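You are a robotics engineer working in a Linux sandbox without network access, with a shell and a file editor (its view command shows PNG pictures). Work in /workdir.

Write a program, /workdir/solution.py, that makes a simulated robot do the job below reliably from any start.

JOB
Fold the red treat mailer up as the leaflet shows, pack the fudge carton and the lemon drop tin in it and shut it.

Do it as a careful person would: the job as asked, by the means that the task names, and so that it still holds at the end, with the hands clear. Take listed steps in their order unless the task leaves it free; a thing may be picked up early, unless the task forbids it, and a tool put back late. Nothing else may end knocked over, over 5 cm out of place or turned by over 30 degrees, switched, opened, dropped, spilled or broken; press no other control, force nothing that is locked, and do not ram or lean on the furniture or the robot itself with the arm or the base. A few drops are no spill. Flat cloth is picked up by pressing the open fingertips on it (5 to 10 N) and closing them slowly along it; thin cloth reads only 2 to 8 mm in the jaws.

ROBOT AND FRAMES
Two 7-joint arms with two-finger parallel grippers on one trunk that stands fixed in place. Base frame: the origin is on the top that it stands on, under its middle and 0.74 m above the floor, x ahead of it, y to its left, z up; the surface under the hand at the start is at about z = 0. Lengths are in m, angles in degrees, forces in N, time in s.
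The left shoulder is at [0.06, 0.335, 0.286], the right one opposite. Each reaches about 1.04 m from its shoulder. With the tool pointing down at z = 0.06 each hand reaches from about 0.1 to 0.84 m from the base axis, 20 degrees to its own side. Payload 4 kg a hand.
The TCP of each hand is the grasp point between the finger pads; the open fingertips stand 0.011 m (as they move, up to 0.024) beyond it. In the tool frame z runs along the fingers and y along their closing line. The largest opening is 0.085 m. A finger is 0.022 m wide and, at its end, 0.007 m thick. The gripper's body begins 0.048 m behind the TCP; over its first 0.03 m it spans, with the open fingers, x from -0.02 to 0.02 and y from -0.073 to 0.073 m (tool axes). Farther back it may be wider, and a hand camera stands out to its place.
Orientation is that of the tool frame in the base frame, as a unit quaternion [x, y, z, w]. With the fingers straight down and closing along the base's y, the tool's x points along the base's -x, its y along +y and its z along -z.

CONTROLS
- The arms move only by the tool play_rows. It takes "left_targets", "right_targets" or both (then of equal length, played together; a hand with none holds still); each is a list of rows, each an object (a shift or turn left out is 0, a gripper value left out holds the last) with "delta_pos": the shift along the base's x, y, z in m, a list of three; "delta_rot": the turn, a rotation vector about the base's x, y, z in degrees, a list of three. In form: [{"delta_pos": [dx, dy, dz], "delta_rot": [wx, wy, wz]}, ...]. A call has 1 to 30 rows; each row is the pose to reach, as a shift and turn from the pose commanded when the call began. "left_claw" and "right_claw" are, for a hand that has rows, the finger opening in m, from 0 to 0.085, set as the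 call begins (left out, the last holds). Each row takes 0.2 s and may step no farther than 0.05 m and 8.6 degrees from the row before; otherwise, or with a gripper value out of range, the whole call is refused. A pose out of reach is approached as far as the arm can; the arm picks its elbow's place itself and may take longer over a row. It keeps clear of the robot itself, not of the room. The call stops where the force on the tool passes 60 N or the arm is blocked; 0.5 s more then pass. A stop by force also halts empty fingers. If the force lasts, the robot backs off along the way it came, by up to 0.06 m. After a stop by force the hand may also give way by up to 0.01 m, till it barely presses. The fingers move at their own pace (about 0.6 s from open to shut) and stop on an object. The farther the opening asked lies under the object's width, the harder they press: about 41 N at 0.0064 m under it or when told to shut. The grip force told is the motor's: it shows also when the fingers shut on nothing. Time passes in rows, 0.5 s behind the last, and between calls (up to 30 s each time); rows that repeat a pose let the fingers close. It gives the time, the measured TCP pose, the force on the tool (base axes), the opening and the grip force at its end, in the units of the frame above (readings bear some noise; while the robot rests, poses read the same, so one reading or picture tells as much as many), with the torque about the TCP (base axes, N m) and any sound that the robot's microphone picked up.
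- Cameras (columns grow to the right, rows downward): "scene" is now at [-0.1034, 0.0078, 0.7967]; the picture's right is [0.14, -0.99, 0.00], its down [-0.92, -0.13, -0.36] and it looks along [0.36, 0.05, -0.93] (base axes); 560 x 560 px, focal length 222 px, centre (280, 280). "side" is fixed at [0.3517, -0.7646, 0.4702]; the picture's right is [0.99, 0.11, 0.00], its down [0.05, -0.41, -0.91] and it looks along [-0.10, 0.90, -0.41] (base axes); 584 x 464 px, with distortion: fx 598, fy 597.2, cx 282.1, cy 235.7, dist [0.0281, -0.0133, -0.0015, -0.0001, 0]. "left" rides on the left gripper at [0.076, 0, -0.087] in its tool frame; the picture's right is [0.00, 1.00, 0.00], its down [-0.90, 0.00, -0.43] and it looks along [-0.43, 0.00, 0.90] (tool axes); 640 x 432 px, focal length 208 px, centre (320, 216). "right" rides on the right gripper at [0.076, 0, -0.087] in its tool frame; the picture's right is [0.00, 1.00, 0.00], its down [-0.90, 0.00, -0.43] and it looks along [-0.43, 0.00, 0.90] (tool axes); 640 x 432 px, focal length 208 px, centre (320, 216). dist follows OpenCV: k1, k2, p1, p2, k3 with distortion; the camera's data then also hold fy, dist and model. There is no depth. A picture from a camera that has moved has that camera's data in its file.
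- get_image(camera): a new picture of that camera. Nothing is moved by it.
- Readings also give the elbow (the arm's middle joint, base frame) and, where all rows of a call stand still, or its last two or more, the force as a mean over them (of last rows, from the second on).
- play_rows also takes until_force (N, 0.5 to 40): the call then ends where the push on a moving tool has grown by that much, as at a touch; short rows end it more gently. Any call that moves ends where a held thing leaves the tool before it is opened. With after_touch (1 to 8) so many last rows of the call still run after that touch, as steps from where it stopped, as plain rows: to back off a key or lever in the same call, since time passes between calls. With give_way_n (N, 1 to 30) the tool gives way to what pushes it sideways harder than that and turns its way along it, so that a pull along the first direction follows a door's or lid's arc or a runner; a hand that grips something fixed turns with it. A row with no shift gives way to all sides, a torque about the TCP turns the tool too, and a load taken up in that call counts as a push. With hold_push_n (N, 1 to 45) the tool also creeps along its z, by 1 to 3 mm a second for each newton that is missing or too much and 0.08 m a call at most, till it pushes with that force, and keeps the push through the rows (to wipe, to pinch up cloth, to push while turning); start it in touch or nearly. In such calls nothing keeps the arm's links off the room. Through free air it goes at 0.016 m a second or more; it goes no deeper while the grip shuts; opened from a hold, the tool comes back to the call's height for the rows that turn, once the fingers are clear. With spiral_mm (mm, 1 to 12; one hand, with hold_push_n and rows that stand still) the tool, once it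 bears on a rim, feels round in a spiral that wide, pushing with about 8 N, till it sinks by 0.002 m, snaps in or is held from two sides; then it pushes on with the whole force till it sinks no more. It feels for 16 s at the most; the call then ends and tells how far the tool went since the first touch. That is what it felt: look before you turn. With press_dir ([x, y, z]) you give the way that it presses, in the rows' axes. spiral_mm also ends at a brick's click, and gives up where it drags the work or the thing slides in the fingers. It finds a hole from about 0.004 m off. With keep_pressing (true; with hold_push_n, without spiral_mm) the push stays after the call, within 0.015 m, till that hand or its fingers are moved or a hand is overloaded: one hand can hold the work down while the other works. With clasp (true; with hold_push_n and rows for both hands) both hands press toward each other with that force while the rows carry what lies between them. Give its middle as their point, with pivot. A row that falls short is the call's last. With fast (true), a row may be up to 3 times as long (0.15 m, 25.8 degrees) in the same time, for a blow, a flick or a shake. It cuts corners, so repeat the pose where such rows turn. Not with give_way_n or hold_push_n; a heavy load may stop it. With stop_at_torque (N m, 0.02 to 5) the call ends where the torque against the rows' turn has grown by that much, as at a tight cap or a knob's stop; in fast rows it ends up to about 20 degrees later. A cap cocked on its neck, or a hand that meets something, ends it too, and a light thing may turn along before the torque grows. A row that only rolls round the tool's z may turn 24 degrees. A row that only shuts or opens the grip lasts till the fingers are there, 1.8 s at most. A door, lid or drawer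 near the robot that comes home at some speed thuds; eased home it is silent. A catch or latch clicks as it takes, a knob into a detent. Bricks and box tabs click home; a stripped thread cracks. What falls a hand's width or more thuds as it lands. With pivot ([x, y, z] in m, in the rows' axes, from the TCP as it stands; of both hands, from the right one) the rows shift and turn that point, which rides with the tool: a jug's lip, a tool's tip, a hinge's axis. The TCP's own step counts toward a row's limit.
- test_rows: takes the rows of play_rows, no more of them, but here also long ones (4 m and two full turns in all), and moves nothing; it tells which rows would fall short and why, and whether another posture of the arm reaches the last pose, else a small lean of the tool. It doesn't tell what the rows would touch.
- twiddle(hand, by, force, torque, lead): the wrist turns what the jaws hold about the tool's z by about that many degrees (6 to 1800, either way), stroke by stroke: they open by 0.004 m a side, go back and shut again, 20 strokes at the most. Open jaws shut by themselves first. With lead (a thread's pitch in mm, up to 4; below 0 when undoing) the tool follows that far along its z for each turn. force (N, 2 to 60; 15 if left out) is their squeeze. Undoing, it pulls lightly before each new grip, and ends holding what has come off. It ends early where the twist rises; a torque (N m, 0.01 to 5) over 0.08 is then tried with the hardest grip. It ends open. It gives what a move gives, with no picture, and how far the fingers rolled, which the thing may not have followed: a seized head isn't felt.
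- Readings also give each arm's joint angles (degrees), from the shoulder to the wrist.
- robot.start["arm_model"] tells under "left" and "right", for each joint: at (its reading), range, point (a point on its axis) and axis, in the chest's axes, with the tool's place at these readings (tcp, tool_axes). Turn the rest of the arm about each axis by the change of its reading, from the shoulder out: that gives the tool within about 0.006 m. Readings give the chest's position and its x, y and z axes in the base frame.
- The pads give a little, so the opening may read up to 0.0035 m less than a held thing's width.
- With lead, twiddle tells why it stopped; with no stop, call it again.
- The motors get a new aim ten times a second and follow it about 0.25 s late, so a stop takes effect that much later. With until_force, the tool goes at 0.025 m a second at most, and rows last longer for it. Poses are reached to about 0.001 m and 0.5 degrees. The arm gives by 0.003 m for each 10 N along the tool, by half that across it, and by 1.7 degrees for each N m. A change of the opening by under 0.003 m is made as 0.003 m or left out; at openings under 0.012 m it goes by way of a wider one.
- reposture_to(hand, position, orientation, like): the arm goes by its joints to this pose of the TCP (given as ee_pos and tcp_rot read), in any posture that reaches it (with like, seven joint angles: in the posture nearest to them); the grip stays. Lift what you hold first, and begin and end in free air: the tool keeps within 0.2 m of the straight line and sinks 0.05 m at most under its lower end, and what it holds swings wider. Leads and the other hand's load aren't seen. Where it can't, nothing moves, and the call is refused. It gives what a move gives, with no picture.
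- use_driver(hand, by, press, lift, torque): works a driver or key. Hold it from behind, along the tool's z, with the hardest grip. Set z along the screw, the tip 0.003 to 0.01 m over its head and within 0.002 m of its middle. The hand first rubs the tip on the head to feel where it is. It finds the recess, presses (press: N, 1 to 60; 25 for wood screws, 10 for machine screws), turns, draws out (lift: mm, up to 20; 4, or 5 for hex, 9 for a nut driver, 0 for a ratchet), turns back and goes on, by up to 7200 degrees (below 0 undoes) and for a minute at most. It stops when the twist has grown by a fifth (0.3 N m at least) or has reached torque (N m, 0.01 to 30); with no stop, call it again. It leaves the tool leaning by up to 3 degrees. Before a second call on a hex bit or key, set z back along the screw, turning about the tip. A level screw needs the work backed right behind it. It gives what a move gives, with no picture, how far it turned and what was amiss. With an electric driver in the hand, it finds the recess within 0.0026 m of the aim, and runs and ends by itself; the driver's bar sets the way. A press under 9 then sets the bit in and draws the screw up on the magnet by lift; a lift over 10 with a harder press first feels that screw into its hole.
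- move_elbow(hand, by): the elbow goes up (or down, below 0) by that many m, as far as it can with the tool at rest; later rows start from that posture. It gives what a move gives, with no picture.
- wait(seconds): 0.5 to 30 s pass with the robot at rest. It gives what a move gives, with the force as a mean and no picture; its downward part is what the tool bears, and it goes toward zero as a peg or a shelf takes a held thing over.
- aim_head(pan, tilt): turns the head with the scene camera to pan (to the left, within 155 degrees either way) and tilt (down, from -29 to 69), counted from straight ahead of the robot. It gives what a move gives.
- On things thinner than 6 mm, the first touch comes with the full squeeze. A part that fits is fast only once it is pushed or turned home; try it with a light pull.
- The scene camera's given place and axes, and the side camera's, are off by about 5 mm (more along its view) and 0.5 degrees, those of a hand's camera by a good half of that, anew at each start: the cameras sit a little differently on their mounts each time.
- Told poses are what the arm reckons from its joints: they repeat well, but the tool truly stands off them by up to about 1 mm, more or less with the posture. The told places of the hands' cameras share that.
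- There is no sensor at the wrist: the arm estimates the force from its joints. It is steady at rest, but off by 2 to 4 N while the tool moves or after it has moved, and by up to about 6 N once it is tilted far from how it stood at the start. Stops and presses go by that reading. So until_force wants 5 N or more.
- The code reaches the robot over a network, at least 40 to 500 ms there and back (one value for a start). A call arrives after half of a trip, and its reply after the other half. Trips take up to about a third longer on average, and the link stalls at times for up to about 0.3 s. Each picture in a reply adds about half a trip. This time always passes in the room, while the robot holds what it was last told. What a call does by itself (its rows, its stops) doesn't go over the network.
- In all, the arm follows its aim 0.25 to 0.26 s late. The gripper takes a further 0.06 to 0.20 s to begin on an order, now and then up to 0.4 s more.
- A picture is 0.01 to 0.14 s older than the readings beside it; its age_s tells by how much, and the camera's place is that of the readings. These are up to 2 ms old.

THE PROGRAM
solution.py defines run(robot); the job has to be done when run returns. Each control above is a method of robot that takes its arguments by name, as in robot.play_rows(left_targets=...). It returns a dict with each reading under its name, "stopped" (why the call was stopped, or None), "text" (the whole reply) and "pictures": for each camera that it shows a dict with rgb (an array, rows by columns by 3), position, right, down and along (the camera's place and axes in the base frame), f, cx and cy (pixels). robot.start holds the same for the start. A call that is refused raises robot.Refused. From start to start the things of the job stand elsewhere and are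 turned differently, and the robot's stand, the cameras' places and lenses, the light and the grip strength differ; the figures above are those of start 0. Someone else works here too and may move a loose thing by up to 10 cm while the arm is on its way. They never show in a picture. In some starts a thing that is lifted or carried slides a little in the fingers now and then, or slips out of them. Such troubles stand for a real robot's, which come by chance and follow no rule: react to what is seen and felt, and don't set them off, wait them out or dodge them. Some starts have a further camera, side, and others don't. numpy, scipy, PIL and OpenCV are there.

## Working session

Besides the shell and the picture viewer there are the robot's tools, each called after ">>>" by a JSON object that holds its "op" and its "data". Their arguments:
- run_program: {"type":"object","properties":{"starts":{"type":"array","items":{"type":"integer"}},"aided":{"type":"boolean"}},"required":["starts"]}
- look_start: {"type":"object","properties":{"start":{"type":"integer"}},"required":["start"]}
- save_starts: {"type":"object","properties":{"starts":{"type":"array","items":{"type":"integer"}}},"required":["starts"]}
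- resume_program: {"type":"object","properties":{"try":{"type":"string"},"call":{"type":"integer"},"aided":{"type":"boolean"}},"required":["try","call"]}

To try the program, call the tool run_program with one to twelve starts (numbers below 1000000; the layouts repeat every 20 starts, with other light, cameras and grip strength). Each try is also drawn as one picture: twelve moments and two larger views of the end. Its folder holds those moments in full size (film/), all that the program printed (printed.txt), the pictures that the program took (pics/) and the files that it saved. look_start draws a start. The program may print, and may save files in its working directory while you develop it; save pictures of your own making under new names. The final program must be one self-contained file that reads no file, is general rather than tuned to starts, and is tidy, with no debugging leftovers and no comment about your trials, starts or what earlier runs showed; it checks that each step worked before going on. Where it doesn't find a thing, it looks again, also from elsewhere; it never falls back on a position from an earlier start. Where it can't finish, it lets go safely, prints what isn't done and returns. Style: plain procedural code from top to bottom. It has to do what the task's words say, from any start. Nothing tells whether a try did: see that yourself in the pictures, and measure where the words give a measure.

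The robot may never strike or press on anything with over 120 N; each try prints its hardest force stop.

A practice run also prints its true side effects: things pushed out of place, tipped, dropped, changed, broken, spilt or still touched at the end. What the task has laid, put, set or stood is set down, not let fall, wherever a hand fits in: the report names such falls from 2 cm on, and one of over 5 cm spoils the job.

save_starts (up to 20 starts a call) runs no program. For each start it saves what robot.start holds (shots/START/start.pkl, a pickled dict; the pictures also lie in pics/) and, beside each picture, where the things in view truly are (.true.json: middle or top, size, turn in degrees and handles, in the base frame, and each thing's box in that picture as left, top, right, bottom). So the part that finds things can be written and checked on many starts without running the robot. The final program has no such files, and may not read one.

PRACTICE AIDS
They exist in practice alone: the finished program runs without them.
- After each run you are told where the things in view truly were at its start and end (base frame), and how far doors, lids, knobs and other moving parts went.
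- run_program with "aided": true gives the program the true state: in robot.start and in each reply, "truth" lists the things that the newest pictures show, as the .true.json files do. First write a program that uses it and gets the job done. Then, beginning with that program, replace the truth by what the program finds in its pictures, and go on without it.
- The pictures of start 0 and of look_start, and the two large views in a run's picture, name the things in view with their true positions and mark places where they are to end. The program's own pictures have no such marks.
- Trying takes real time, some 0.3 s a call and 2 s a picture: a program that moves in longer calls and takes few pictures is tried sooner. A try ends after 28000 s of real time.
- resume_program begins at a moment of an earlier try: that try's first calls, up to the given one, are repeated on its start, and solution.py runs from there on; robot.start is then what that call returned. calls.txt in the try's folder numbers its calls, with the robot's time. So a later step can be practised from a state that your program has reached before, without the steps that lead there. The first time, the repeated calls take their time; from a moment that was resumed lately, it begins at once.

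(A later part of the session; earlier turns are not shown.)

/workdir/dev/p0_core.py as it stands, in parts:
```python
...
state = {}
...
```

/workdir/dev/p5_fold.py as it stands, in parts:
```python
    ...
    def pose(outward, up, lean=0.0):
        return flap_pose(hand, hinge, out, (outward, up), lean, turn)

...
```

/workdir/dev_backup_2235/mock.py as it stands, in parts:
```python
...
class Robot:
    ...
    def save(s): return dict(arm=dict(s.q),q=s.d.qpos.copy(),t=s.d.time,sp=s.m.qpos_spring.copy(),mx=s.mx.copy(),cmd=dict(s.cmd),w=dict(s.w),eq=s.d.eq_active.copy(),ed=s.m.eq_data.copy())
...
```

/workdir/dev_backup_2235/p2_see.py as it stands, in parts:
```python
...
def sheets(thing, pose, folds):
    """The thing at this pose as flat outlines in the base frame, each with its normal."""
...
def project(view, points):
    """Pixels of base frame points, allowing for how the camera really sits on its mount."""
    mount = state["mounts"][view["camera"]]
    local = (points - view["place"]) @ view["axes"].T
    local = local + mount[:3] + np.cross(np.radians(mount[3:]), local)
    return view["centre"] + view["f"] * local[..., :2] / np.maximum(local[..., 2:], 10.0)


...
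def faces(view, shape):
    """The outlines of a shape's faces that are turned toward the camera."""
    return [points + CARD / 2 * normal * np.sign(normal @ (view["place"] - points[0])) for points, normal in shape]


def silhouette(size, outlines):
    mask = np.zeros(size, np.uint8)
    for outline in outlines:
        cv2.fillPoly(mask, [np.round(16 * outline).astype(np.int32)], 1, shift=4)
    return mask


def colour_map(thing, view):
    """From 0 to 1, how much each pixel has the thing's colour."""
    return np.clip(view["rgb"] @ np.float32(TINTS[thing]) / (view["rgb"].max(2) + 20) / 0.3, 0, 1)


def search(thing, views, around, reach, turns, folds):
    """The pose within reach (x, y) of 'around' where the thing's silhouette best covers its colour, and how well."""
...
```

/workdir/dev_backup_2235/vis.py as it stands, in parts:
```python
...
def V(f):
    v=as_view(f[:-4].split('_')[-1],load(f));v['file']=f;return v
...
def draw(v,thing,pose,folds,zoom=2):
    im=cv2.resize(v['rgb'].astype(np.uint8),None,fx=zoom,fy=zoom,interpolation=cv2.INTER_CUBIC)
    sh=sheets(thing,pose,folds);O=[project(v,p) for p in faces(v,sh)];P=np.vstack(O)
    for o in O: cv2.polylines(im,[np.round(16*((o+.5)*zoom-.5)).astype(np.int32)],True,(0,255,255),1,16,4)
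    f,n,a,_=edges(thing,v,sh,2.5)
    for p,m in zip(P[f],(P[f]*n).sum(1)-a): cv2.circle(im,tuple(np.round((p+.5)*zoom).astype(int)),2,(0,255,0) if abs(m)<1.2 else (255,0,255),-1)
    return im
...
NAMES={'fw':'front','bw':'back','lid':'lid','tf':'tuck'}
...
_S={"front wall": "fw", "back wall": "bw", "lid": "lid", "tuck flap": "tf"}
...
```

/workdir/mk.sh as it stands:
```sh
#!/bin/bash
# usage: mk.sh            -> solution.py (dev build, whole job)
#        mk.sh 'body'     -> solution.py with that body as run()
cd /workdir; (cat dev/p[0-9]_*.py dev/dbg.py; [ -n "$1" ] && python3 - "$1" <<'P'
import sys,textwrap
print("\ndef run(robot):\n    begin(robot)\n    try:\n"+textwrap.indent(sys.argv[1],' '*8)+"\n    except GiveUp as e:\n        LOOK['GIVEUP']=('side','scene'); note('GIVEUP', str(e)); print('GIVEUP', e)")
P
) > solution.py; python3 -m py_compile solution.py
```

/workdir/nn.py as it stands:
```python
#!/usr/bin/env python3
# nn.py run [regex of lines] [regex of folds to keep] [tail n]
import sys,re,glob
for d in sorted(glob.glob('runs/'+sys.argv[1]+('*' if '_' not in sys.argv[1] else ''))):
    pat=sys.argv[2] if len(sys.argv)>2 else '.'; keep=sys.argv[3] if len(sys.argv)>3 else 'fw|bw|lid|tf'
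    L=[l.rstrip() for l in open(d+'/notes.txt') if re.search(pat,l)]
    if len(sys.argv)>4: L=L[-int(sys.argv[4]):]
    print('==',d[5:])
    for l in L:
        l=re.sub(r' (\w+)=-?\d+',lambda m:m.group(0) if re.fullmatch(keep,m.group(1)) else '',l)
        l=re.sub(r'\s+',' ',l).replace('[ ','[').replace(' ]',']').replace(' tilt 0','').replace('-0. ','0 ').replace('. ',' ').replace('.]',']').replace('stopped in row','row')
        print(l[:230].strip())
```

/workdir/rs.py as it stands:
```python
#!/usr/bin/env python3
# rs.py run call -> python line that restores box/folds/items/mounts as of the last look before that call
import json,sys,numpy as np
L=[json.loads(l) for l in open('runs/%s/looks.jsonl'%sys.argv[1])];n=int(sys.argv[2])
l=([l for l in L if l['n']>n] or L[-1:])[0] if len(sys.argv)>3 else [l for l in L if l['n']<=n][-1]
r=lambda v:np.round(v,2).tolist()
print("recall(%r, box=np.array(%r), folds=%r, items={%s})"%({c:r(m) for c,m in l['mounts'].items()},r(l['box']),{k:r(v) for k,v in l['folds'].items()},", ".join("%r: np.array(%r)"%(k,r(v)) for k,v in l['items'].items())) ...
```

```bash
cd /workdir && python3 nn.py 067 'FOLD|GIVEUP|LOC|SHORT' 'fw|bw|tf|lfe|lbe' 14 | cut -c1-170
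```

```text
== 067_start1
> #83 SHORT left 6
157 #92 FOLD tf~55 | off -1.6 2.1 -0.6 fw=87 tf=54
195 #109 LOC [68 64 23] moved [0.6 -3.1 0.5] bw~36 | off 0.8 2.3 -0.1 bw=36 fw=87 tf=30
216 #117 FOLD bw~95 | off 0.8 1.3 -0.1 bw=83 fw=87 tf=30
235 #125 LOC [54 77 75] moved [-0.6 1.5 0] bw~83 | off 1.4 -0.3 -0.2 bw=83 fw=87 lfe=-13 tf=30
246 #132 LOC [69 20 34] moved [2.7 2.1 0.3] | off -1.7 -2.1 -0.3 bw=77 fw=90 lfe=-13 tf=30
275 #144 FOLD lbe~5 [0 312 298] | off -1.7 -2.1 -0.3 bw=74 fw=90 lbe=84 lfe=91
275 #144 FOLD lfe~85 [0 677 1208] | off -1.7 -2.1 -0.3 bw=74 fw=90 lbe=84 lfe=91
275 #147 LOC [72 3 26] moved [-2.1 0.4 0.2] | off 0.4 -2.4 -0.5 bw=74 fw=90 lbe=84 lfe=91
289 #154 FOLD lbe~5 [0 262 226] | off 0.4 -2.4 -0.5 bw=71 fw=90 lbe=85 lfe=91
289 #157 LOC [71 2 26] moved [0 0.4 0.1] | off 0.4 -2.8 -0.6 bw=71 fw=90 lbe=85 lfe=91
304 #164 FOLD lbe~5 [0 264 260] | off 0.4 -2.8 -0.6 bw=70 fw=90 lbe=85 lfe=91
304 #167 LOC [68 5 26] moved [-0.1 0.5 0.2] | off 0.4 -3.4 -0.8 bw=70 fw=90 lbe=85 lfe=91
304 #168 GIVEUP an ear does not stay folded in | off 0.4 -3.4 -0.8 bw=70 fw=90 lbe=85 lfe=91
== 067_start10
> #96 SHORT left 5
168 #105 FOLD tf~55 | off 2.8 -1.0 0.4 fw=87 tf=54
207 #123 LOC [74 72 29] moved [1.4 -0.3 -0.4] bw~36 | off -0.6 -0.8 0.8 bw=36 fw=87 tf=32
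228 #131 FOLD bw~85 | off 0.5 -1.7 0.8 bw=82 fw=87 tf=32
247 #139 LOC [76 81 78] moved [0.2 -0.6 0.8] bw~81 | off 0.3 -1.1 0.0 bw=82 fw=87 lfe=-13 tf=32
259 #146 LOC [78 23 31] moved [0.9 1.2 -0.3] | off -0.9 -1.2 0.3 bw=76 fw=90 lfe=-13 tf=32
288 #158 FOLD lbe~-10 [341 254 0] | off -0.9 -1.2 0.3 bw=73 fw=90 lbe=84 lfe=90
288 #158 FOLD lfe~85 [0 596 1053] | off -0.9 -1.2 0.3 bw=73 fw=90 lbe=84 lfe=90
288 #161 LOC [79 14 22] moved [0.5 -0.3 0.3] | off -1.4 -1.0 -0.0 bw=73 fw=90 lbe=84 lfe=90
302 #168 FOLD lbe~-10 [399 266 0] | off -1.4 -1.0 -0.0 bw=72 fw=90 lbe=87 lfe=90
302 #171 LOC [77 11 21] moved [0 0 0] | off -1.4 -1.0 -0.0 bw=72 fw=90 lbe=87 lfe=90
317 #178 FOLD lbe~-10 [398 281 0] | off -1.4 -1.0 -0.0 bw=70 fw=90 lbe=87 lfe=90
317 #181 LOC [78 8 22] moved [0 0 0.1] | off -1.4 -1.0 -0.1 bw=70 fw=90 lbe=87 lfe=90
317 #182 GIVEUP an ear does not stay folded in | off -1.4 -1.0 -0.1 bw=70 fw=90 lbe=87 lfe=90
== 067_start14
> #73 SHORT left 6
150 #82 FOLD tf~50 | off 0.1 -1.6 -0.1 fw=88 tf=52
190 #100 LOC [84 64 11] moved [-2.1 -0.9 -0.2] bw~37 | off 2.2 -0.7 0.1 bw=36 fw=88 tf=31
211 #108 FOLD bw~85 | off 2.2 -1.7 0.1 bw=82 fw=88 tf=31
230 #116 LOC [91 79 78] moved [2 -0.1 0.2] bw~81 | off 0.2 -1.5 -0.1 bw=82 fw=88 lfe=-13 tf=31
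242 #123 LOC [81 11 30] moved [0.5 1.3 0.7] | off -0.6 -1.3 -0.7 bw=77 fw=90 lfe=-13 tf=31
270 #135 FOLD lbe~5 [0 258 209] | off -0.6 -1.3 -0.7 bw=73 fw=90 lbe=83 lfe=91
270 #135 FOLD lfe~85 [0 640 1203] | off -0.6 -1.3 -0.7 bw=73 fw=90 lbe=83 lfe=91
270 #138 LOC [88 20 20] moved [0.6 -0.9 0.1] | off -1.1 -0.4 -0.8 bw=73 fw=90 lbe=83 lfe=91
285 #145 FOLD lbe~5 [0 251 109] | off -1.1 -0.4 -0.8 bw=70 fw=90 lbe=85 lfe=91
285 #148 LOC [87 21 17] moved [-0.1 -0.3 -0.1] | off -1.1 -0.1 -0.7 bw=70 fw=90 lbe=85 lfe=91
300 #155 FOLD lbe~5 [0 254 125] | off -1.1 -0.1 -0.7 bw=69 fw=90 lbe=85 lfe=91
300 #158 LOC [88 22 18] moved [0 -0.1 -0.1] | off -1.1 -0.0 -0.7 bw=69 fw=90 lbe=85 lfe=91
300 #159 GIVEUP an ear does not stay folded in | off -1.1 -0.0 -0.7 bw=69 fw=90 lbe=85 lfe=91
== 067_start16
> #81 SHORT left 6
138 #90 FOLD tf~55 | off -0.8 1.2 0.2 fw=86 tf=54
173 #107 LOC [92 71 45] moved [0.1 -2.4 0.1] bw~36 | off 0.1 0.6 0.1 bw=35 fw=86 tf=30
193 #115 FOLD bw~85 | off 0.1 -0.4 0.1 bw=82 fw=86 tf=30
210 #123 LOC [93 73 80] moved [0.4 -0.3 0.2] bw~82 | off -0.3 -0.1 -0.1 bw=82 fw=86 lfe=-10 tf=30
221 #130 LOC [86 8 29] moved [-0.9 0.8 0.2] | off 1.9 -0.8 -0.2 bw=77 fw=89 lfe=-10 tf=30
248 #142 FOLD lbe~5 [57 151 0] | off 1.9 -0.8 -0.2 bw=72 fw=89 lbe=81 lfe=90
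248 #142 FOLD lfe~85 [0 503 1094] | off 1.9 -0.8 -0.2 bw=72 fw=89 lbe=81 lfe=90
248 #145 LOC [84 11 29] moved [0 -0.1 0.1] | off 1.8 -0.7 -0.3 bw=72 fw=89 lbe=81 lfe=90
260 #152 FOLD lbe~5 [94 160 0] | off 1.8 -0.7 -0.3 bw=69 fw=89 lbe=83 lfe=90
260 #155 LOC [85 13 28] moved [-0.1 0 -0] | off 1.9 -0.6 -0.3 bw=69 fw=89 lbe=83 lfe=90
272 #162 FOLD lbe~5 [72 150 0] | off 1.9 -0.6 -0.3 bw=68 fw=89 lbe=83 lfe=90
272 #165 LOC [86 13 28] moved [0.1 0 0] | off 1.8 -0.6 -0.3 bw=68 fw=89 lbe=83 lfe=90
272 #166 GIVEUP an ear does not stay folded in | off 1.8 -0.6 -0.3 bw=68 fw=89 lbe=83 lfe=90
== 067_start18
86 #62 LOC [68 70 79] moved [-0.3 4.3 -1.6] | off 1.3 0.7 -0.4
98 #68 LOC [85 55 48] moved [0.1 -1 -0.1] | off 1.1 1.8 -0.3
> #74 SHORT right 6
> #81 SHORT right 4
133 #85 FOLD fw~85 | off 1.2 0.8 -0.3 fw=88 lfe=-13
140 #91 LOC [72 29 90] moved [-0.2 0.6 0.3] | off 1.3 1.2 0.4 fw=88
> #97 SHORT left 6
161 #106 FOLD tf~20 | off 0.3 0.2 -0.6 fw=88 tf=53
165 #111 LOC [56 10 60] moved [-0.7 -0.6 -0.3] | off 1.0 0.8 -0.3 fw=88 tf=53
175 #119 FOLD tf~20 | off 1.0 1.8 -0.3 fw=88 tf=55
179 #124 LOC [56 9 60] moved [-0.4 -0.2 -0.1] | off 1.5 1.0 -0.2 fw=88 tf=55
188 #132 FOLD tf~20 | off 1.5 1.0 -0.2 fw=88 tf=57
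188 #133 GIVEUP the tuck flap does not come up | off 1.5 1.0 -0.2 fw=88 tf=57
> #137 SHORT right 14
== 067_start2
> #19 SHORT left 354
31 #20 GIVEUP row 1 steps farther than a row can; nothing moved | off 0.3 -0.2 0.5
== 067_start4
> #89 SHORT left 5
146 #98 FOLD tf~55 | off -0.1 0.9 0.2 fw=87 tf=54
182 #115 LOC [87 71 21] moved [2.5 -2.7 0.2] bw~36 | off -0.5 0.6 -0.0 bw=36 fw=87 lfe=-13 tf=30
202 #123 FOLD bw~85 | off 0.5 -0.4 -0.0 bw=83 fw=87 tf=30
220 #131 LOC [91 70 77] moved [0.5 0.9 0.2] bw~83 | off -0.0 -1.3 -0.2 bw=83 fw=87 lfe=-13 tf=30
231 #138 LOC [84 12 28] moved [3.3 0.8 0.5] | off -2.3 -0.7 -0.5 bw=77 fw=90 lfe=-13 tf=30
258 #150 FOLD lbe~5 [5 215 0] | off -2.3 -0.7 -0.5 bw=73 fw=90 lbe=83 lfe=92
258 #150 FOLD lfe~85 [0 622 1253] | off -2.3 -0.7 -0.5 bw=73 fw=90 lbe=83 lfe=92
258 #153 LOC [84 16 31] moved [-3.3 -0.5 -0.6] | off 1.0 -0.3 0.0 bw=73 fw=90 lbe=83 lfe=92
270 #160 FOLD lbe~5 [0 208 56] | off 1.0 -0.3 0.0 bw=71 fw=90 lbe=84 lfe=92
270 #163 LOC [80 18 27] moved [0 0 -0.1] | off 1.0 -0.2 0.1 bw=71 fw=90 lbe=84 lfe=92
283 #170 FOLD lbe~5 [0 199 63] | off 1.0 -0.2 0.1 bw=70 fw=90 lbe=84 lfe=92
283 #173 LOC [82 10 28] moved [-0.2 0.3 0.1] | off 1.2 -0.5 -0.0 bw=70 fw=90 lbe=84 lfe=92
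283 #174 GIVEUP an ear does not stay folded in | off 1.2 -0.5 -0.0 bw=70 fw=90 lbe=84 lfe=92
== 067_start7
> #85 SHORT left 6
140 #94 FOLD tf~55 | off -0.7 1.1 0.1 fw=87 tf=53
177 #112 LOC [91 69 17] moved [0 -1.8 -0.3] bw~36 | off 0.3 1.9 0.4 bw=36 fw=87 lfe=-12 tf=31
197 #120 FOLD bw~85 | off 0.3 -0.1 0.4 bw=83 fw=87 tf=31
214 #128 LOC [90 71 55] moved [0.3 0 0.4] bw~83 | off -0.0 -0.0 -0.1 bw=83 fw=87 lfe=-12 tf=31
226 #135 LOC [85 8 31] moved [1.6 2.7 0.4] | off 0.4 -0.7 -0.4 bw=77 fw=90 lfe=-12 tf=31
252 #147 FOLD lbe~5 [0 345 249] | off 0.4 -0.7 -0.4 bw=72 fw=90 lbe=81 lfe=91
252 #147 FOLD lfe~85 [0 647 1227] | off 0.4 -0.7 -0.4 bw=72 fw=90 lbe=81 lfe=91
252 #150 LOC [86 19 25] moved [-0.6 -0.7 -0.4] | off 1.0 0.1 0.0 bw=72 fw=90 lbe=81 lfe=91
265 #157 FOLD lbe~5 [0 373 250] | off 1.0 0.1 0.0 bw=70 fw=90 lbe=83 lfe=91
265 #160 LOC [87 14 24] moved [0.3 0 -0] | off 0.7 0.1 0.1 bw=70 fw=90 lbe=83 lfe=91
277 #167 FOLD lbe~5 [0 371 274] | off 0.7 0.1 0.1 bw=70 fw=90 lbe=84 lfe=91
277 #170 LOC [86 22 25] moved [-0.1 0 0] | off 0.8 0.2 0.1 bw=70 fw=90 lbe=84 lfe=91
277 #171 GIVEUP an ear does not stay folded in | off 0.8 0.2 0.1 bw=70 fw=90 lbe=84 lfe=91
```

```bash
cd /workdir && cat dev/vis.py && ls runs/067_start10 runs/067_start10/pics | head -100 && cat dev/mont.py
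```

```text
import sys,glob,json,time,os; sys.path.insert(0,'dev')
import numpy as np,cv2
from ortho import load
from PIL import Image
G={}
for f in sorted(glob.glob('dev/p[0-9]_*.py')): exec(compile(open(f).read(),f,'exec'),G)
globals().update(G)
def reset(): state['mounts']={c:np.zeros(6) for c in('scene','left','right')}
def V(f):
    v=as_view(f[:-4].split('_')[-1],load(f));v['file']=f;return v
def truth(*fs):
    T={}
    for f in fs:
        g=f[:-4]+'.true.json'
        if os.path.exists(g):
            for t in json.load(open(g))['things']: T[t['name']]=t
    return T
def tp(T,n):
    t=T[{'mailer':'red treat mailer','carton':'fudge carton','tin':'lemon drop tin'}[n]];return np.array([1000*t['centre'][0],1000*t['centre'][1],t['yaw']])
def draw(v,thing,pose,folds,zoom=2):
    im=cv2.resize(v['rgb'].astype(np.uint8),None,fx=zoom,fy=zoom,interpolation=cv2.INTER_CUBIC)
    sh=sheets(thing,pose,folds);O=[project(v,p) for p in faces(v,sh)];P=np.vstack(O)
    for o in O: cv2.polylines(im,[np.round(16*((o+.5)*zoom-.5)).astype(np.int32)],True,(0,255,255),1,16,4)
    f,n,a,_=edges(thing,v,sh,2.5)
    for p,m in zip(P[f],(P[f]*n).sum(1)-a): cv2.circle(im,tuple(np.round((p+.5)*zoom).astype(int)),2,(0,255,0) if abs(m)<1.2 else (255,0,255),-1)
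    return im
np.set_printoptions(precision=1,suppress=True,linewidth=200)
reset()
NAMES={'fw':'front','bw':'back','lid':'lid','tf':'tuck'}
for a,m in(('r','+'),('l','-')): NAMES.update({a+'fe':'front ear'+m,a+'be':'back ear'+m,a+'lw':'wing'+m,a+'ow':'outer'+m,a+'wt':'top'+m,a+'iw':'inner'+m})
_S={"front wall": "fw", "back wall": "bw", "lid": "lid", "tuck flap": "tf"}
def checkpoints(run):
    L=[json.loads(l) for l in open(f'runs/{run}/looks.jsonl')];P=sorted(f for f in glob.glob(f'runs/{run}/pics/*.png') if '/000_' not in f)
    assert len(L)==len(P),(len(L),len(P))
    out=[];last=None
    for l,f in zip(L,P):
        assert f.endswith(l['camera']+'.png')
        if l['tag']!=last or l['camera']=='scene': out.append(dict(tag=l['tag'],files=[],T={},F={},box=np.array(l['box']),folds=l['folds'],mounts=l['mounts']))
        last=l['tag'];c=out[-1];c['files'].append(f)
        for t in l['truth'] or []:
            c['T'][t['name']]=t;n=t['name'].replace('red treat mailer ','')
            if 'now' in t: c['F'][NAMES[_S.get(n,''.join(w[0] for w in n.split()))]]=t['now']
    return [c for c in out if c['tag']]
def use(c):
    state['mounts']={k:np.array(v) for k,v in c['mounts'].items()};return [V(f) for f in c['files']]
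runs/067_start10:
calls.txt
film
film.png
looks.jsonl
notes.txt
pics
printed.txt
solution.py

runs/067_start10/pics:
000_left.json
000_left.png
000_right.json
000_right.png
000_scene.json
000_scene.png
000_side.json
000_side.png
005_left.json
005_left.png
006_right.json
006_right.png
009_scene.json
009_scene.png
010_left.json
010_left.png
011_right.json
011_right.png
013_scene.json
013_scene.png
014_left.json
014_left.png
015_right.json
015_right.png
017_right.json
017_right.png
026_scene.json
026_scene.png
027_left.json
027_left.png
028_right.json
028_right.png
030_right.json
030_right.png
038_scene.json
038_scene.png
041_scene.json
041_scene.png
042_left.json
042_left.png
043_right.json
043_right.png
045_right.json
045_right.png
053_scene.json
053_scene.png
056_scene.json
056_scene.png
057_left.json
057_left.png
058_right.json
058_right.png
059_scene.json
059_scene.png
060_left.json
060_left.png
061_right.json
061_right.png
064_scene.json
064_scene.png
065_left.json
065_left.png
066_right.json
066_right.png
071_scene.json
071_scene.png
072_left.json
072_left.png
073_right.json
073_right.png
078_scene.json
078_scene.png
079_left.json
079_left.png
080_right.json
080_right.png
099_scene.json
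099_scene.png
100_left.json
100_left.png
101_right.json
101_right.png
104_scene.json
104_scene.png
105_left.json
105_left.png
106_right.json
106_right.png
120_scene.json
import sys,glob
from PIL import Image,ImageDraw
# usage: mont.py cols width [crop=l,t,r,b] files...
cols=int(sys.argv[1]);w=int(sys.argv[2]);fs=[];crop=None
for a in sys.argv[3:]:
    if a.startswith('crop='): crop=tuple(map(int,a[5:].split(','))) if a[5:] else None
    else: fs+=[(f,crop) for f in sorted(glob.glob(a))]
ims=[]
for f,c in fs:
    im=Image.open(f).convert('RGB')
    if c: im=im.crop(c)
    im=im.resize((w,int(im.height*w/im.width)),Image.LANCZOS)
    d=ImageDraw.Draw(im);d.rectangle((0,0,150,11),fill='black');d.text((1,0),f.split('/')[1][:3]+' '+f.split('/')[-1],fill='yellow');ims.append(im)
h=max(i.height for i in ims)
W=Image.new('RGB',(cols*w,h*((len(ims)+cols-1)//cols)))
for i,im in enumerate(ims): W.paste(im,((i%cols)*w,(i//cols)*h))
W.save('v.png')
```

```bash
cd /workdir && cat >> dev/vis.py <<'E'
def looks(run):
    L=[json.loads(l) for l in open(f'runs/{run}/looks.jsonl')];P=sorted(f for f in glob.glob(f'runs/{run}/pics/*.png') if '/000_' not in f)
    P=[f for f in P]
    assert len(L)==len(P),(len(L),len(P))
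    for l,f in zip(L,P): l['file']=f
    return L
def upto(run,n,k=3):
    """the k looks ending at call n: views, state, truth folds, truth things"""
    L=[l for l in looks(run) if l['n']<=n][-k:]
    state['mounts']={c:np.array(v) for c,v in L[-1]['mounts'].items()};state['box']=np.array(L[-1]['box']);state['folds']=dict(L[-1]['folds'])
    T={};F={}
    for l in L:
        for t in l['truth'] or []:
            T[t['name']]=t;nm=t['name'].replace('red treat mailer ','')
            if 'now' in t: F[NAMES[_S.get(nm,''.join(w[0] for w in nm.split()))]]=t['now']
    return [V(l['file']) for l in L],F,T
def show(views,pose,folds,thing='mailer',w=620):
    ims=[]
    for v in views:
        im=draw(v,thing,pose,folds)
        if v['camera']=='scene':
            c=project(v,np.r_[pose[:2],50.0])*2;x,y=int(c[0]),int(c[1]);im=im[max(y-150,0):y+150,max(x-220,0):x+220]
        ims.append(cv2.resize(im,(w,int(w*432/640))))
    return np.hstack(ims)
E
cat > t.py <<'E'
from vis import *
R=[]
for run,n in (('067_start10',158),('067_start18',106)):
    v,F,T=upto(run,n);print(state['folds'],F)
    R.append(show(v,state['box'],state['folds']))
Image.fromarray(np.vstack(R)).save('v.png')
E
sed -i "1i import sys; sys.path.insert(0,'dev')" t.py; python3 t.py
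```

```text
{'front': 87, 'front ear+': -13, 'front ear-': 85, 'tuck': 30, 'back': 81.63147767976163, 'back ear-': 85} {'front ear+': -13.0, 'front': 89.6, 'outer+': 0.2, 'top+': -0.5, 'wing-': -0.0, 'back ear+': -0.6, 'back': 73.4, 'inner-': 0.0, 'top-': 0.0, 'front ear-': 90.5, 'back ear-': 84.0, 'outer-': 0.1}
{'front': 87, 'front ear+': -13, 'front ear-': -13} {'lid': 0.0, 'tuck': 52.7, 'wing+': 0.3, 'back': -0.0, 'wing-': 0.2, 'back ear+': 0.4, 'back ear-': 0.1, 'outer+': 0.0, 'top+': 0.0, 'outer-': 0.0, 'front': 87.5, 'inner+': 0.0}
```

View /workdir/v.png

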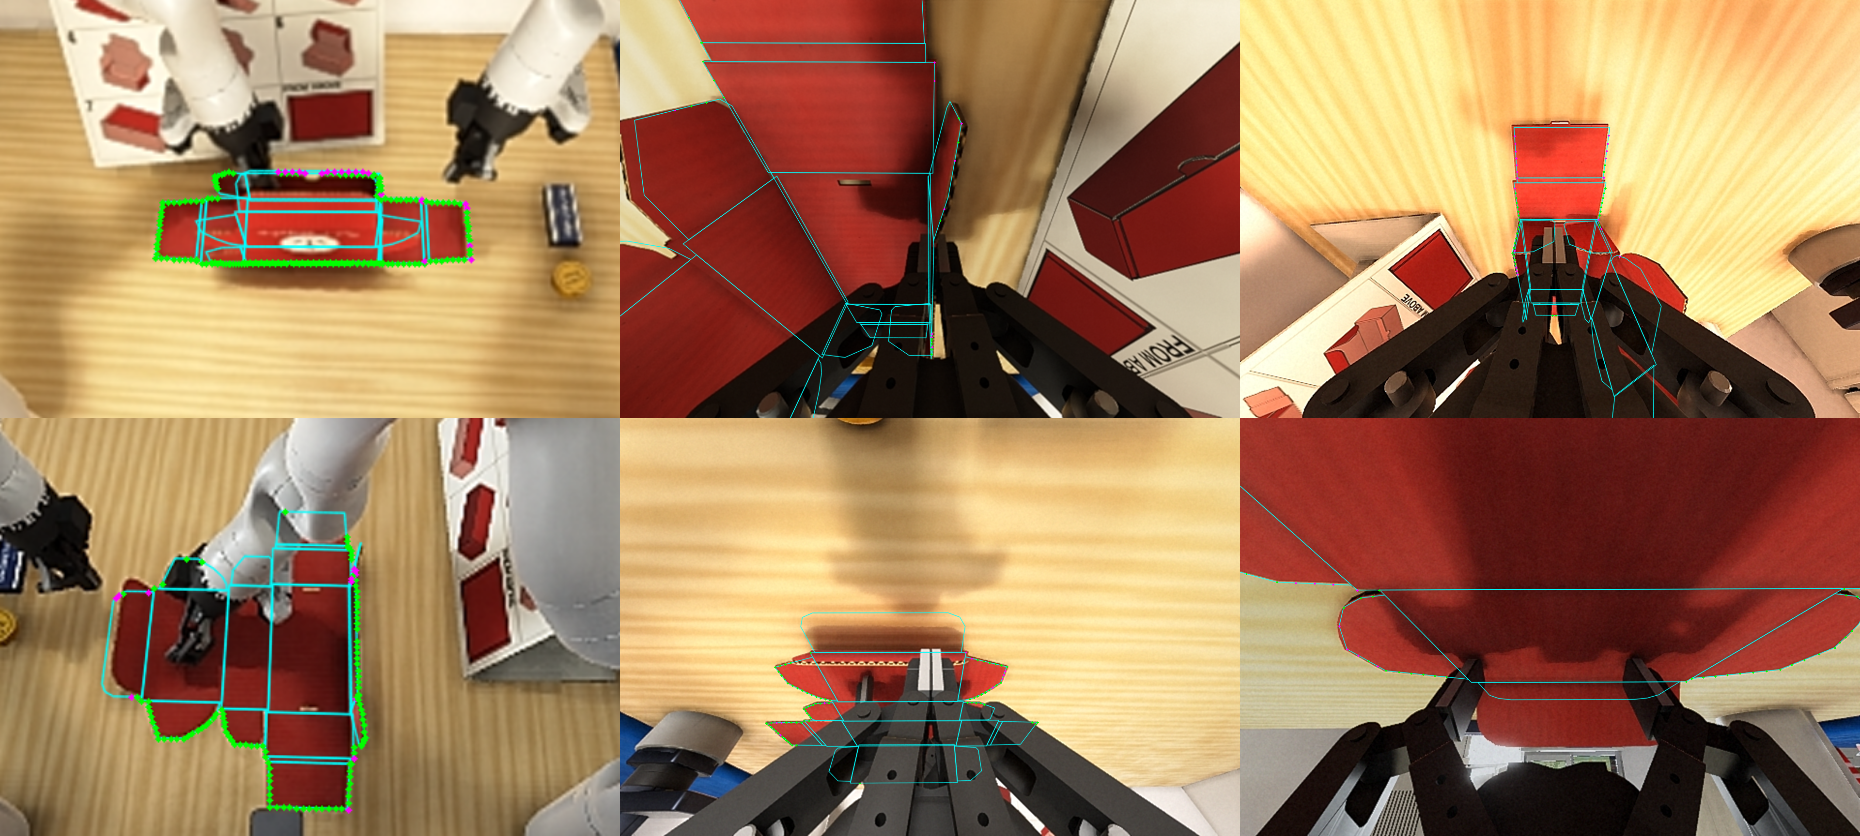

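```bash
cd /workdir && cat > t14.py <<'E'
import sys,re; sys.path.insert(0,'dev')
from vis import *
def scores(name,views,angles,mode):
    shapes=[sheets("mailer",state["box"],{**state["folds"],name:a}) for a in angles];out=[]
    for view in views:
        size=np.linalg.norm(view["place"]-np.r_[state["box"][:2],0])/view["f"]
        c=colour_map("mailer",view);b=view["rgb"].max(2)
        red={0:c-0.4,1:c-0.4*np.maximum(c,b>80),2:c-0.4*np.maximum(c,b>110)}[mode]*size**2
        out.append([np.sum(red*silhouette(red.shape,[project(view,f) for f in faces(view,s)])) for s in shapes])
    out=np.array(out);return out-out.min(1,keepdims=True)
for d in sorted(glob.glob('runs/'+sys.argv[1]+'*')):
    run=d[5:]
    if not os.path.exists(d+'/notes.txt'): continue
    for l in open(d+'/notes.txt'):
        m=re.search(r'#(\d+) FOLD (\w+)~',l)
        if not m or not re.fullmatch(sys.argv[2],m[2]): continue
        try: v,F,T=upto(run,int(m[1]))
        except AssertionError: continue
        name=NAMES[m[2]];A=(-10,5,85) if 'ear' in name else range(0,100,5);s=''
        for mode in (0,1,2):
            S=scores(name,v,A,mode);s+=' | %3d %s'%(A[S.sum(0).argmax()],[A[i] for i in S.argmax(1)]) if len(A)>3 else ' | %s'%S.astype(int).tolist()
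        print(run[:3],run[9:],m[1],m[2],F.get(name),s)
E
python3 t14.py 067 'tf|bw|fw'; python3 nn.py 067_start2 . x | head -20; cat runs/067_start2/calls.txt | tail -12 | cut -c1-200
```

```text
067 1 71 fw 87.2  |  85 [85, 85, 50] |  85 [85, 90, 50] |  85 [85, 90, 50]
067 1 92 tf 54.4  |  55 [55, 55, 55] |  55 [55, 25, 55] |  55 [55, 20, 55]
067 1 117 bw 82.7  |  95 [85, 95, 95] |  80 [80, 80, 70] |  80 [80, 80, 70]
067 10 86 fw 87.4  |  90 [90, 85, 35] |  90 [90, 90, 35] |  90 [90, 90, 35]
067 10 105 tf 53.7  |  55 [55, 75, 95] |  55 [55, 25, 95] |  55 [55, 25, 95]
067 10 131 bw 81.7  |  85 [85, 85, 65] |  85 [85, 85, 5] |  85 [85, 85, 5]
067 14 62 fw 87.6  |  90 [90, 85, 50] |  90 [90, 90, 50] |  90 [90, 90, 40]
067 14 82 tf 52.5  |  50 [50, 60, 55] |  30 [50, 30, 55] |  25 [50, 25, 55]
067 14 108 bw 81.8  |  85 [80, 85, 95] |  80 [80, 85, 70] |  80 [80, 85, 70]
067 16 70 fw 86.4  |  85 [85, 85, 90] |  85 [85, 90, 90] |  85 [85, 90, 90]
067 16 90 tf 53.8  |  55 [55, 55, 55] |  25 [55, 20, 55] |  20 [55, 20, 55]
067 16 115 bw 82.0  |  85 [85, 95, 95] |  80 [85, 80, 60] |  80 [85, 80, 60]
067 18 85 fw 87.5  |  85 [85, 65, 50] |  85 [85, 70, 50] |  85 [85, 85, 35]
067 18 106 tf 52.7  |  20 [55, 20, 55] |  20 [55, 20, 55] |  20 [55, 20, 55]
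067 18 119 tf 55.4  |  20 [55, 20, 55] |  20 [55, 20, 55] |  20 [55, 20, 55]
067 18 132 tf 57.1  |  20 [55, 20, 55] |  20 [55, 20, 55] |  20 [55, 20, 55]
067 4 77 fw 87.1  |  85 [85, 90, 50] |  85 [85, 95, 50] |  85 [85, 95, 50]
067 4 98 tf 53.6  |  55 [50, 55, 55] |  55 [50, 30, 55] |  55 [50, 25, 95]
067 4 123 bw 82.9  |  85 [85, 85, 95] |  85 [85, 80, 85] |  85 [85, 80, 75]
067 7 74 fw 87.0  |  85 [85, 85, 50] |  85 [85, 85, 50] |  85 [85, 85, 50]
067 7 94 tf 53.4  |  55 [50, 55, 55] |  55 [50, 25, 55] |  55 [50, 20, 55]
067 7 120 bw 83.1  |  85 [85, 85, 85] |  85 [85, 85, 65] |  85 [85, 85, 60]
== 067_start2
14 #9 survey [89 85.6 86.6 96 96.7]
16 #13 items carton 190.9 [-5.5 2 2] tin 218.8 [-3.5 1.5 -0]
16 #13 side 1 [0 0 0] 98.8 100.0
24 #15 near carton 61.8 [54.8] [2 -0.5 2] [0.5 -1.1 -0.5]
29 #18 picked 43.3 39 7.2 L d[-0.1 0 0.2] z30.7 F[-2 -1 0]
> #19 SHORT left 354
31 #20 GIVEUP row 1 steps farther than a row can; nothing moved | off 0.3 -0.2 0.5
> #21 row 7 (left hand): the force on the tool changed by as much as was as
14 24.0 s play_rows
15 24.2 s get_image
16 25.4 s play_rows
17 26.8 s play_rows
18 29.1 s play_rows
19 30.9 s play_rows
20 31.2 s get_image
21 33.4 s play_rows
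22 34.9 s play_rows
23 38.8 s play_rows
24 40.0 s play_rows
25 41.9 s play_rows
```

```bash
cd /workdir && ls runs/067_start2/film runs/067_start2/pics | head -50; python3 dev/mont.py 4 460 'runs/067_start2/film/0[4-9]*' 'runs/067_start2/film/1[01]*'
```

```text
runs/067_start2/film:
00_0s.png
01_8s.png
02_14s.png
03_14s.png
04_14s.png
05_17s.png
06_24s.png
07_29s.png
08_31s.png
09_31s.png
10_39s.png
11_42s.png

runs/067_start2/pics:
000_left.json
000_left.png
000_right.json
000_right.png
000_scene.json
000_scene.png
000_side.json
000_side.png
005_left.json
005_left.png
006_right.json
006_right.png
009_scene.json
009_scene.png
010_left.json
010_left.png
011_right.json
011_right.png
013_scene.json
013_scene.png
014_left.json
014_left.png
015_right.json
015_right.png
018_left.json
018_left.png
025_scene.json
025_scene.png
```

View /workdir/runs/067_start2/film.png

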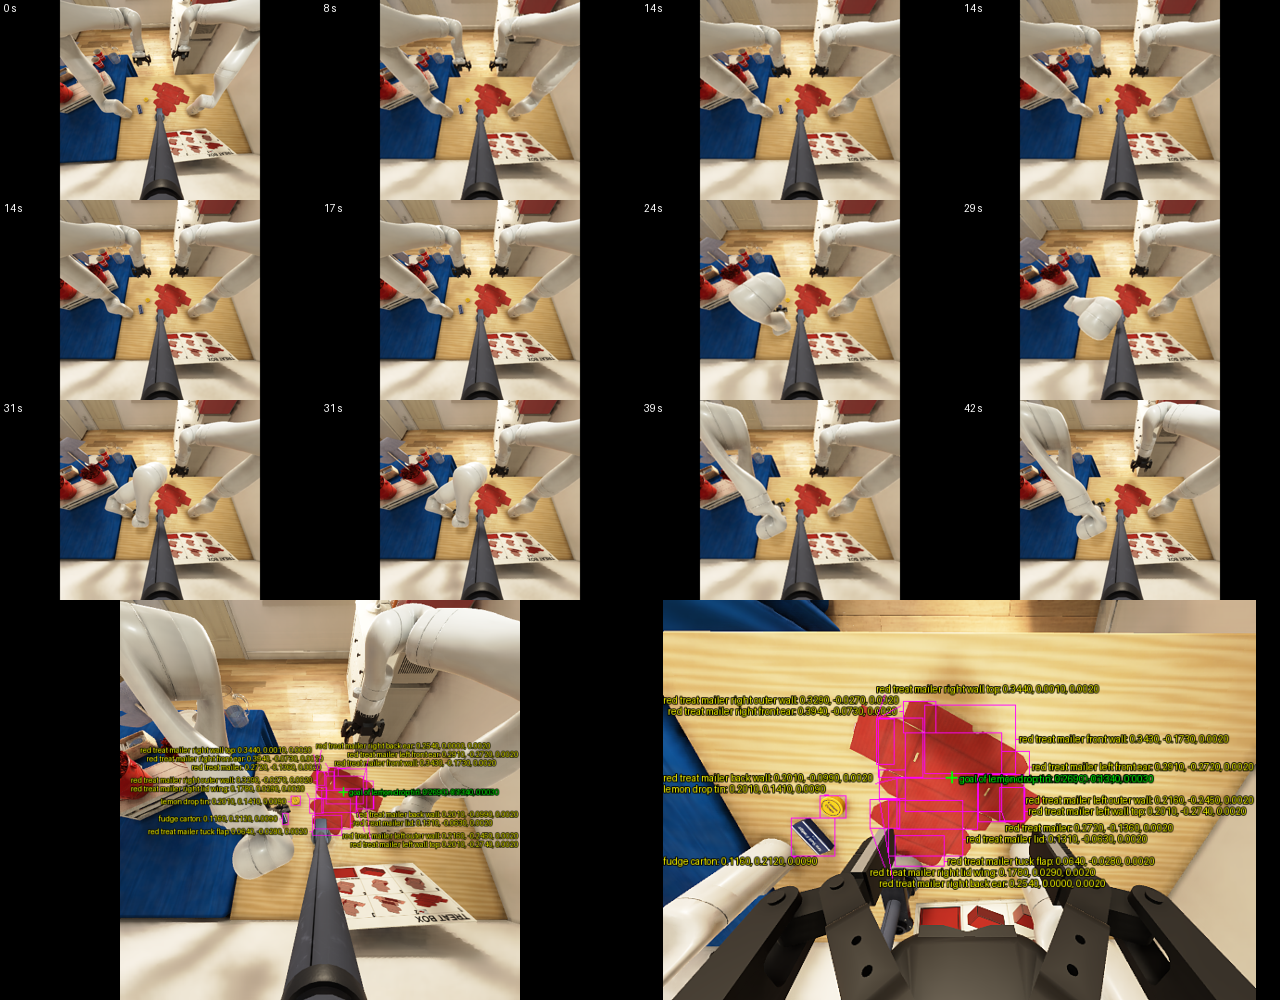

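```bash
cd /workdir && ./mk.sh "$(python3 rs.py 067_start2 18)
hand='left'
print(state['reading']['left_joint angles'], state['reading']['left_elbow'], state['pose'])
spot=parking_spot('carton',320.0); pitch=39
pose=item_pose(hand,'carton',spot,reach_for(hand,'carton',spot)[0],pitch)
print(spot,pose)
way=over(hand,pose,pose[2]+28)[:2]+[raised(pose,12)]
rows=in_rows(state['pose'][hand],way,200.0)
start=state['pose'][hand]; back=orientation(start).inv()
T=[{'delta_pos':((p[:3]-start[:3])/1000).tolist(),'delta_rot':(orientation(p)*back).as_rotvec(degrees=True).tolist()} for p in rows]
print(robot.test_rows(left_targets=T[:30])['text'])
r=robot.play_rows(left_targets=T[:30]); print(r['stopped']); print(r['text'])"
```

```text
(no output)
```

>>> {"op": "resume_program", "data": {"try": "067_start2", "call": 18, "aided": true}}

```text
start 2: the program ran to its end; ended at 31 s after 2 calls; force stops 0; side effects: fudge is still touched; picture: runs/068_start2/film.png
truly, at the start (base frame, m): red treat mailer middle [0.272, -0.136, 0.002], turned 63.0 degrees; fudge carton middle [0.098, 0.208, 0.009], turned 16.0 degrees; red treat mailer inside top [0.269, -0.134, 0.003], turned 63.0 degrees; lemon drop tin middle [0.201, 0.141, 0.009], turned -149.0 degrees; red treat mailer right inner wall middle [0.358, 0.029, 0.002], turned to -0.0 degrees (shut 90.0, open 0.0); red treat mailer front wall middle [0.343, -0.173, 0.002], turned to 0.0 degrees (shut 90.0, open 0.0); red treat mailer right front ear middle [0.394, -0.073, 0.002], turned to -0.0 degrees (shut 90.0, open 0.0); red treat mailer right wall top middle [0.344, 0.001, 0.002], turned to -0.0 degrees (shut 90.0, open 0.0); red treat mailer right outer wall middle [0.329, -0.027, 0.002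], turned to -0.0 degrees (shut 90.0, open 0.0); red treat mailer left front ear middle [0.291, -0.272, 0.002], turned to -0.0 degrees (shut 90.0, open 0.0); red treat mailer right back ear middle [0.254, 0.0, 0.002], turned to 0.0 degrees (shut 90.0, open 0.0); red treat mailer left outer wall middle [0.216, -0.245, 0.002], turned to -0.0 degrees (shut 90.0, open 0.0); red treat mailer right lid wing middle [0.178, 0.029, 0.002], turned to 0.0 degrees (shut 90.0, open 0.0); red treat mailer left wall top middle [0.201, -0.274, 0.002], turned to -0.0 degrees (shut 90.0, open 0.0); red treat mailer back wall middle [0.201, -0.099, 0.002], turned to -0.0 degrees (shut 90.0, open 0.0); red treat mailer left inner wall middle [0.186, -0.301, 0.002], turned to -0.0 degrees (shut 90.0, open 0.0)
truly, at the end (base frame, m): red treat mailer middle [0.272, -0.136, 0.002], turned 63.0 degrees; fudge carton middle [0.116, 0.213, 0.032], turned 24.0 degrees; red treat mailer inside top [0.269, -0.134, 0.003], turned 63.0 degrees; lemon drop tin middle [0.201, 0.141, 0.009], turned -149.0 degrees; red treat mailer right lid wing middle [0.178, 0.029, 0.002], turned to 0.0 degrees (shut 90.0, open 0.0); red treat mailer tuck flap middle [0.064, -0.028, 0.002], turned to -0.0 degrees (shut 90.0, open 0.0); red treat mailer front wall middle [0.343, -0.173, 0.002], turned to 0.0 degrees (shut 90.0, open 0.0); red treat mailer right back ear middle [0.254, 0.0, 0.002], turned to 0.0 degrees (shut 90.0, open 0.0); red treat mailer right front ear middle [0.394, -0.073, 0.002], turned to -0.0 degrees (shut 90.0, open 0.0); red treat mailer lid middle [0.131, -0.063, 0.002], turned to -0.0 degrees (shut 90.0, open 0.0); red treat mailer right outer wall middle [0.329, -0.027, 0.002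], turned to -0.0 degrees (shut 90.0, open 0.0); red treat mailer left front ear middle [0.291, -0.272, 0.002], turned to -0.0 degrees (shut 90.0, open 0.0); red treat mailer back wall middle [0.201, -0.099, 0.002], turned to -0.0 degrees (shut 90.0, open 0.0); red treat mailer left outer wall middle [0.216, -0.245, 0.002], turned to -0.0 degrees (shut 90.0, open 0.0); red treat mailer right wall top middle [0.344, 0.001, 0.002], turned to -0.0 degrees (shut 90.0, open 0.0); red treat mailer left wall top middle [0.201, -0.274, 0.002], turned to -0.0 degrees (shut 90.0, open 0.0)
truly, parts that move: red treat mailer right inner wall turns from 90 (shut) to 0 (open) degrees: -0 at the start, -0 to -0 on the way, -0 at the end; red treat mailer front wall turns from 90 (shut) to 0 (open) degrees: 0 at the start, 0 to 0 on the way, 0 at the end; red treat mailer right front ear turns from 90 (shut) to 0 (open) degrees: -0 at the start, -0 to -0 on the way, -0 at the end; red treat mailer right wall top turns from 90 (shut) to 0 (open) degrees: -0 at the start, -0 to -0 on the way, -0 at the end; red treat mailer right outer wall turns from 90 (shut) to 0 (open) degrees: -0 at the start, -0 to -0 on the way, -0 at the end; red treat mailer left front ear turns from 90 (shut) to 0 (open) degrees: -0 at the start, -0 to -0 on the way, -0 at the end; red treat mailer right back ear turns from 90 (shut) to 0 (open) degrees: 0 at the start, 0 to 0 on the way, 0 at the end; red treat mailer left outer wall turns from 90 (shut) to 0 (open) degrees: -0 at the start, -0 to -0 on the way, -0 at the end
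[116.5, 46.4, -10.9, 140.6, 41.5, 39.1, -5.3] [-0.071, 0.056, 0.5769] {'left': array([  85.8       ,  200.8       ,   30.6       , -164.2225736 ,
        -35.6893341 ,  -17.69837838]), 'right': array([ 3.29900000e+02, -1.49700000e+02,  2.49900000e+02, -1.14591521e-01,
       -1.14362071e-01,  2.29297098e-01])}
[440. 320.   0.] [4.53987948e+02 3.20000000e+02 2.71962014e+01 0.00000000e+00
 3.90000000e+01 2.72053743e-15]
left hand would fall short: row 3, 4, 5, 6, 7, 8, 9, 10, 11, 12, 13, 14, 15, 16, 17, 18, 19 (row 3: joint 4 at its end (1 is at the shoulder); short by 0.006 m and 3.0 degrees; another posture of the arm reaches the last pose)
None
time_s: 31.0
left_ee_pos: [0.1046, 0.2068, 0.0547]
left_tcp_rot: [-0.199, 0.93, 0.083, 0.298]
left_force: [-1.8, -1.2, -1.7]
left_torque: [0.24, -0.46, -0.19]
left_gripper_width: 0.0433
left_grasp_force: 28.9
left_joint angles: [91.3, 45.6, -38.7, 144.8, 54.0, 52.1, -27.9]
left_elbow: [0.06, 0.0321, 0.583]
left hand out of reach, approached as far as the arm can: row 3 (row 3: joint 4 at its end (1 is at the shoulder); short by 0.006 m and 3.0 degrees)
right_ee_pos: [0.3299, -0.1496, 0.25]
right_tcp_rot: [1.0, -0.001, 0.002, 0.002]
right_force: [-1.1, 1.8, -1.1]
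right_torque: [-0.38, -0.22, -0.02]
right_gripper_width: 0.0851
right_grasp_force: 0.0
right_joint angles: [59.0, 6.0, 28.0, 112.0, -2.9, 62.7, -29.8]
right_elbow: [0.09, -0.293, 0.7039]
left joints allow a turn about the tool's z of: [240.0, -160.0]
chest position: [0.0002, 0.0001, 0.2859]
chest axes: [[1.0, 0.0, 0.0], [0.0, 1.0, 0.0], [0.0, 0.0, 1.0]]
head pan, tilt: [0.0, 68.1]
```

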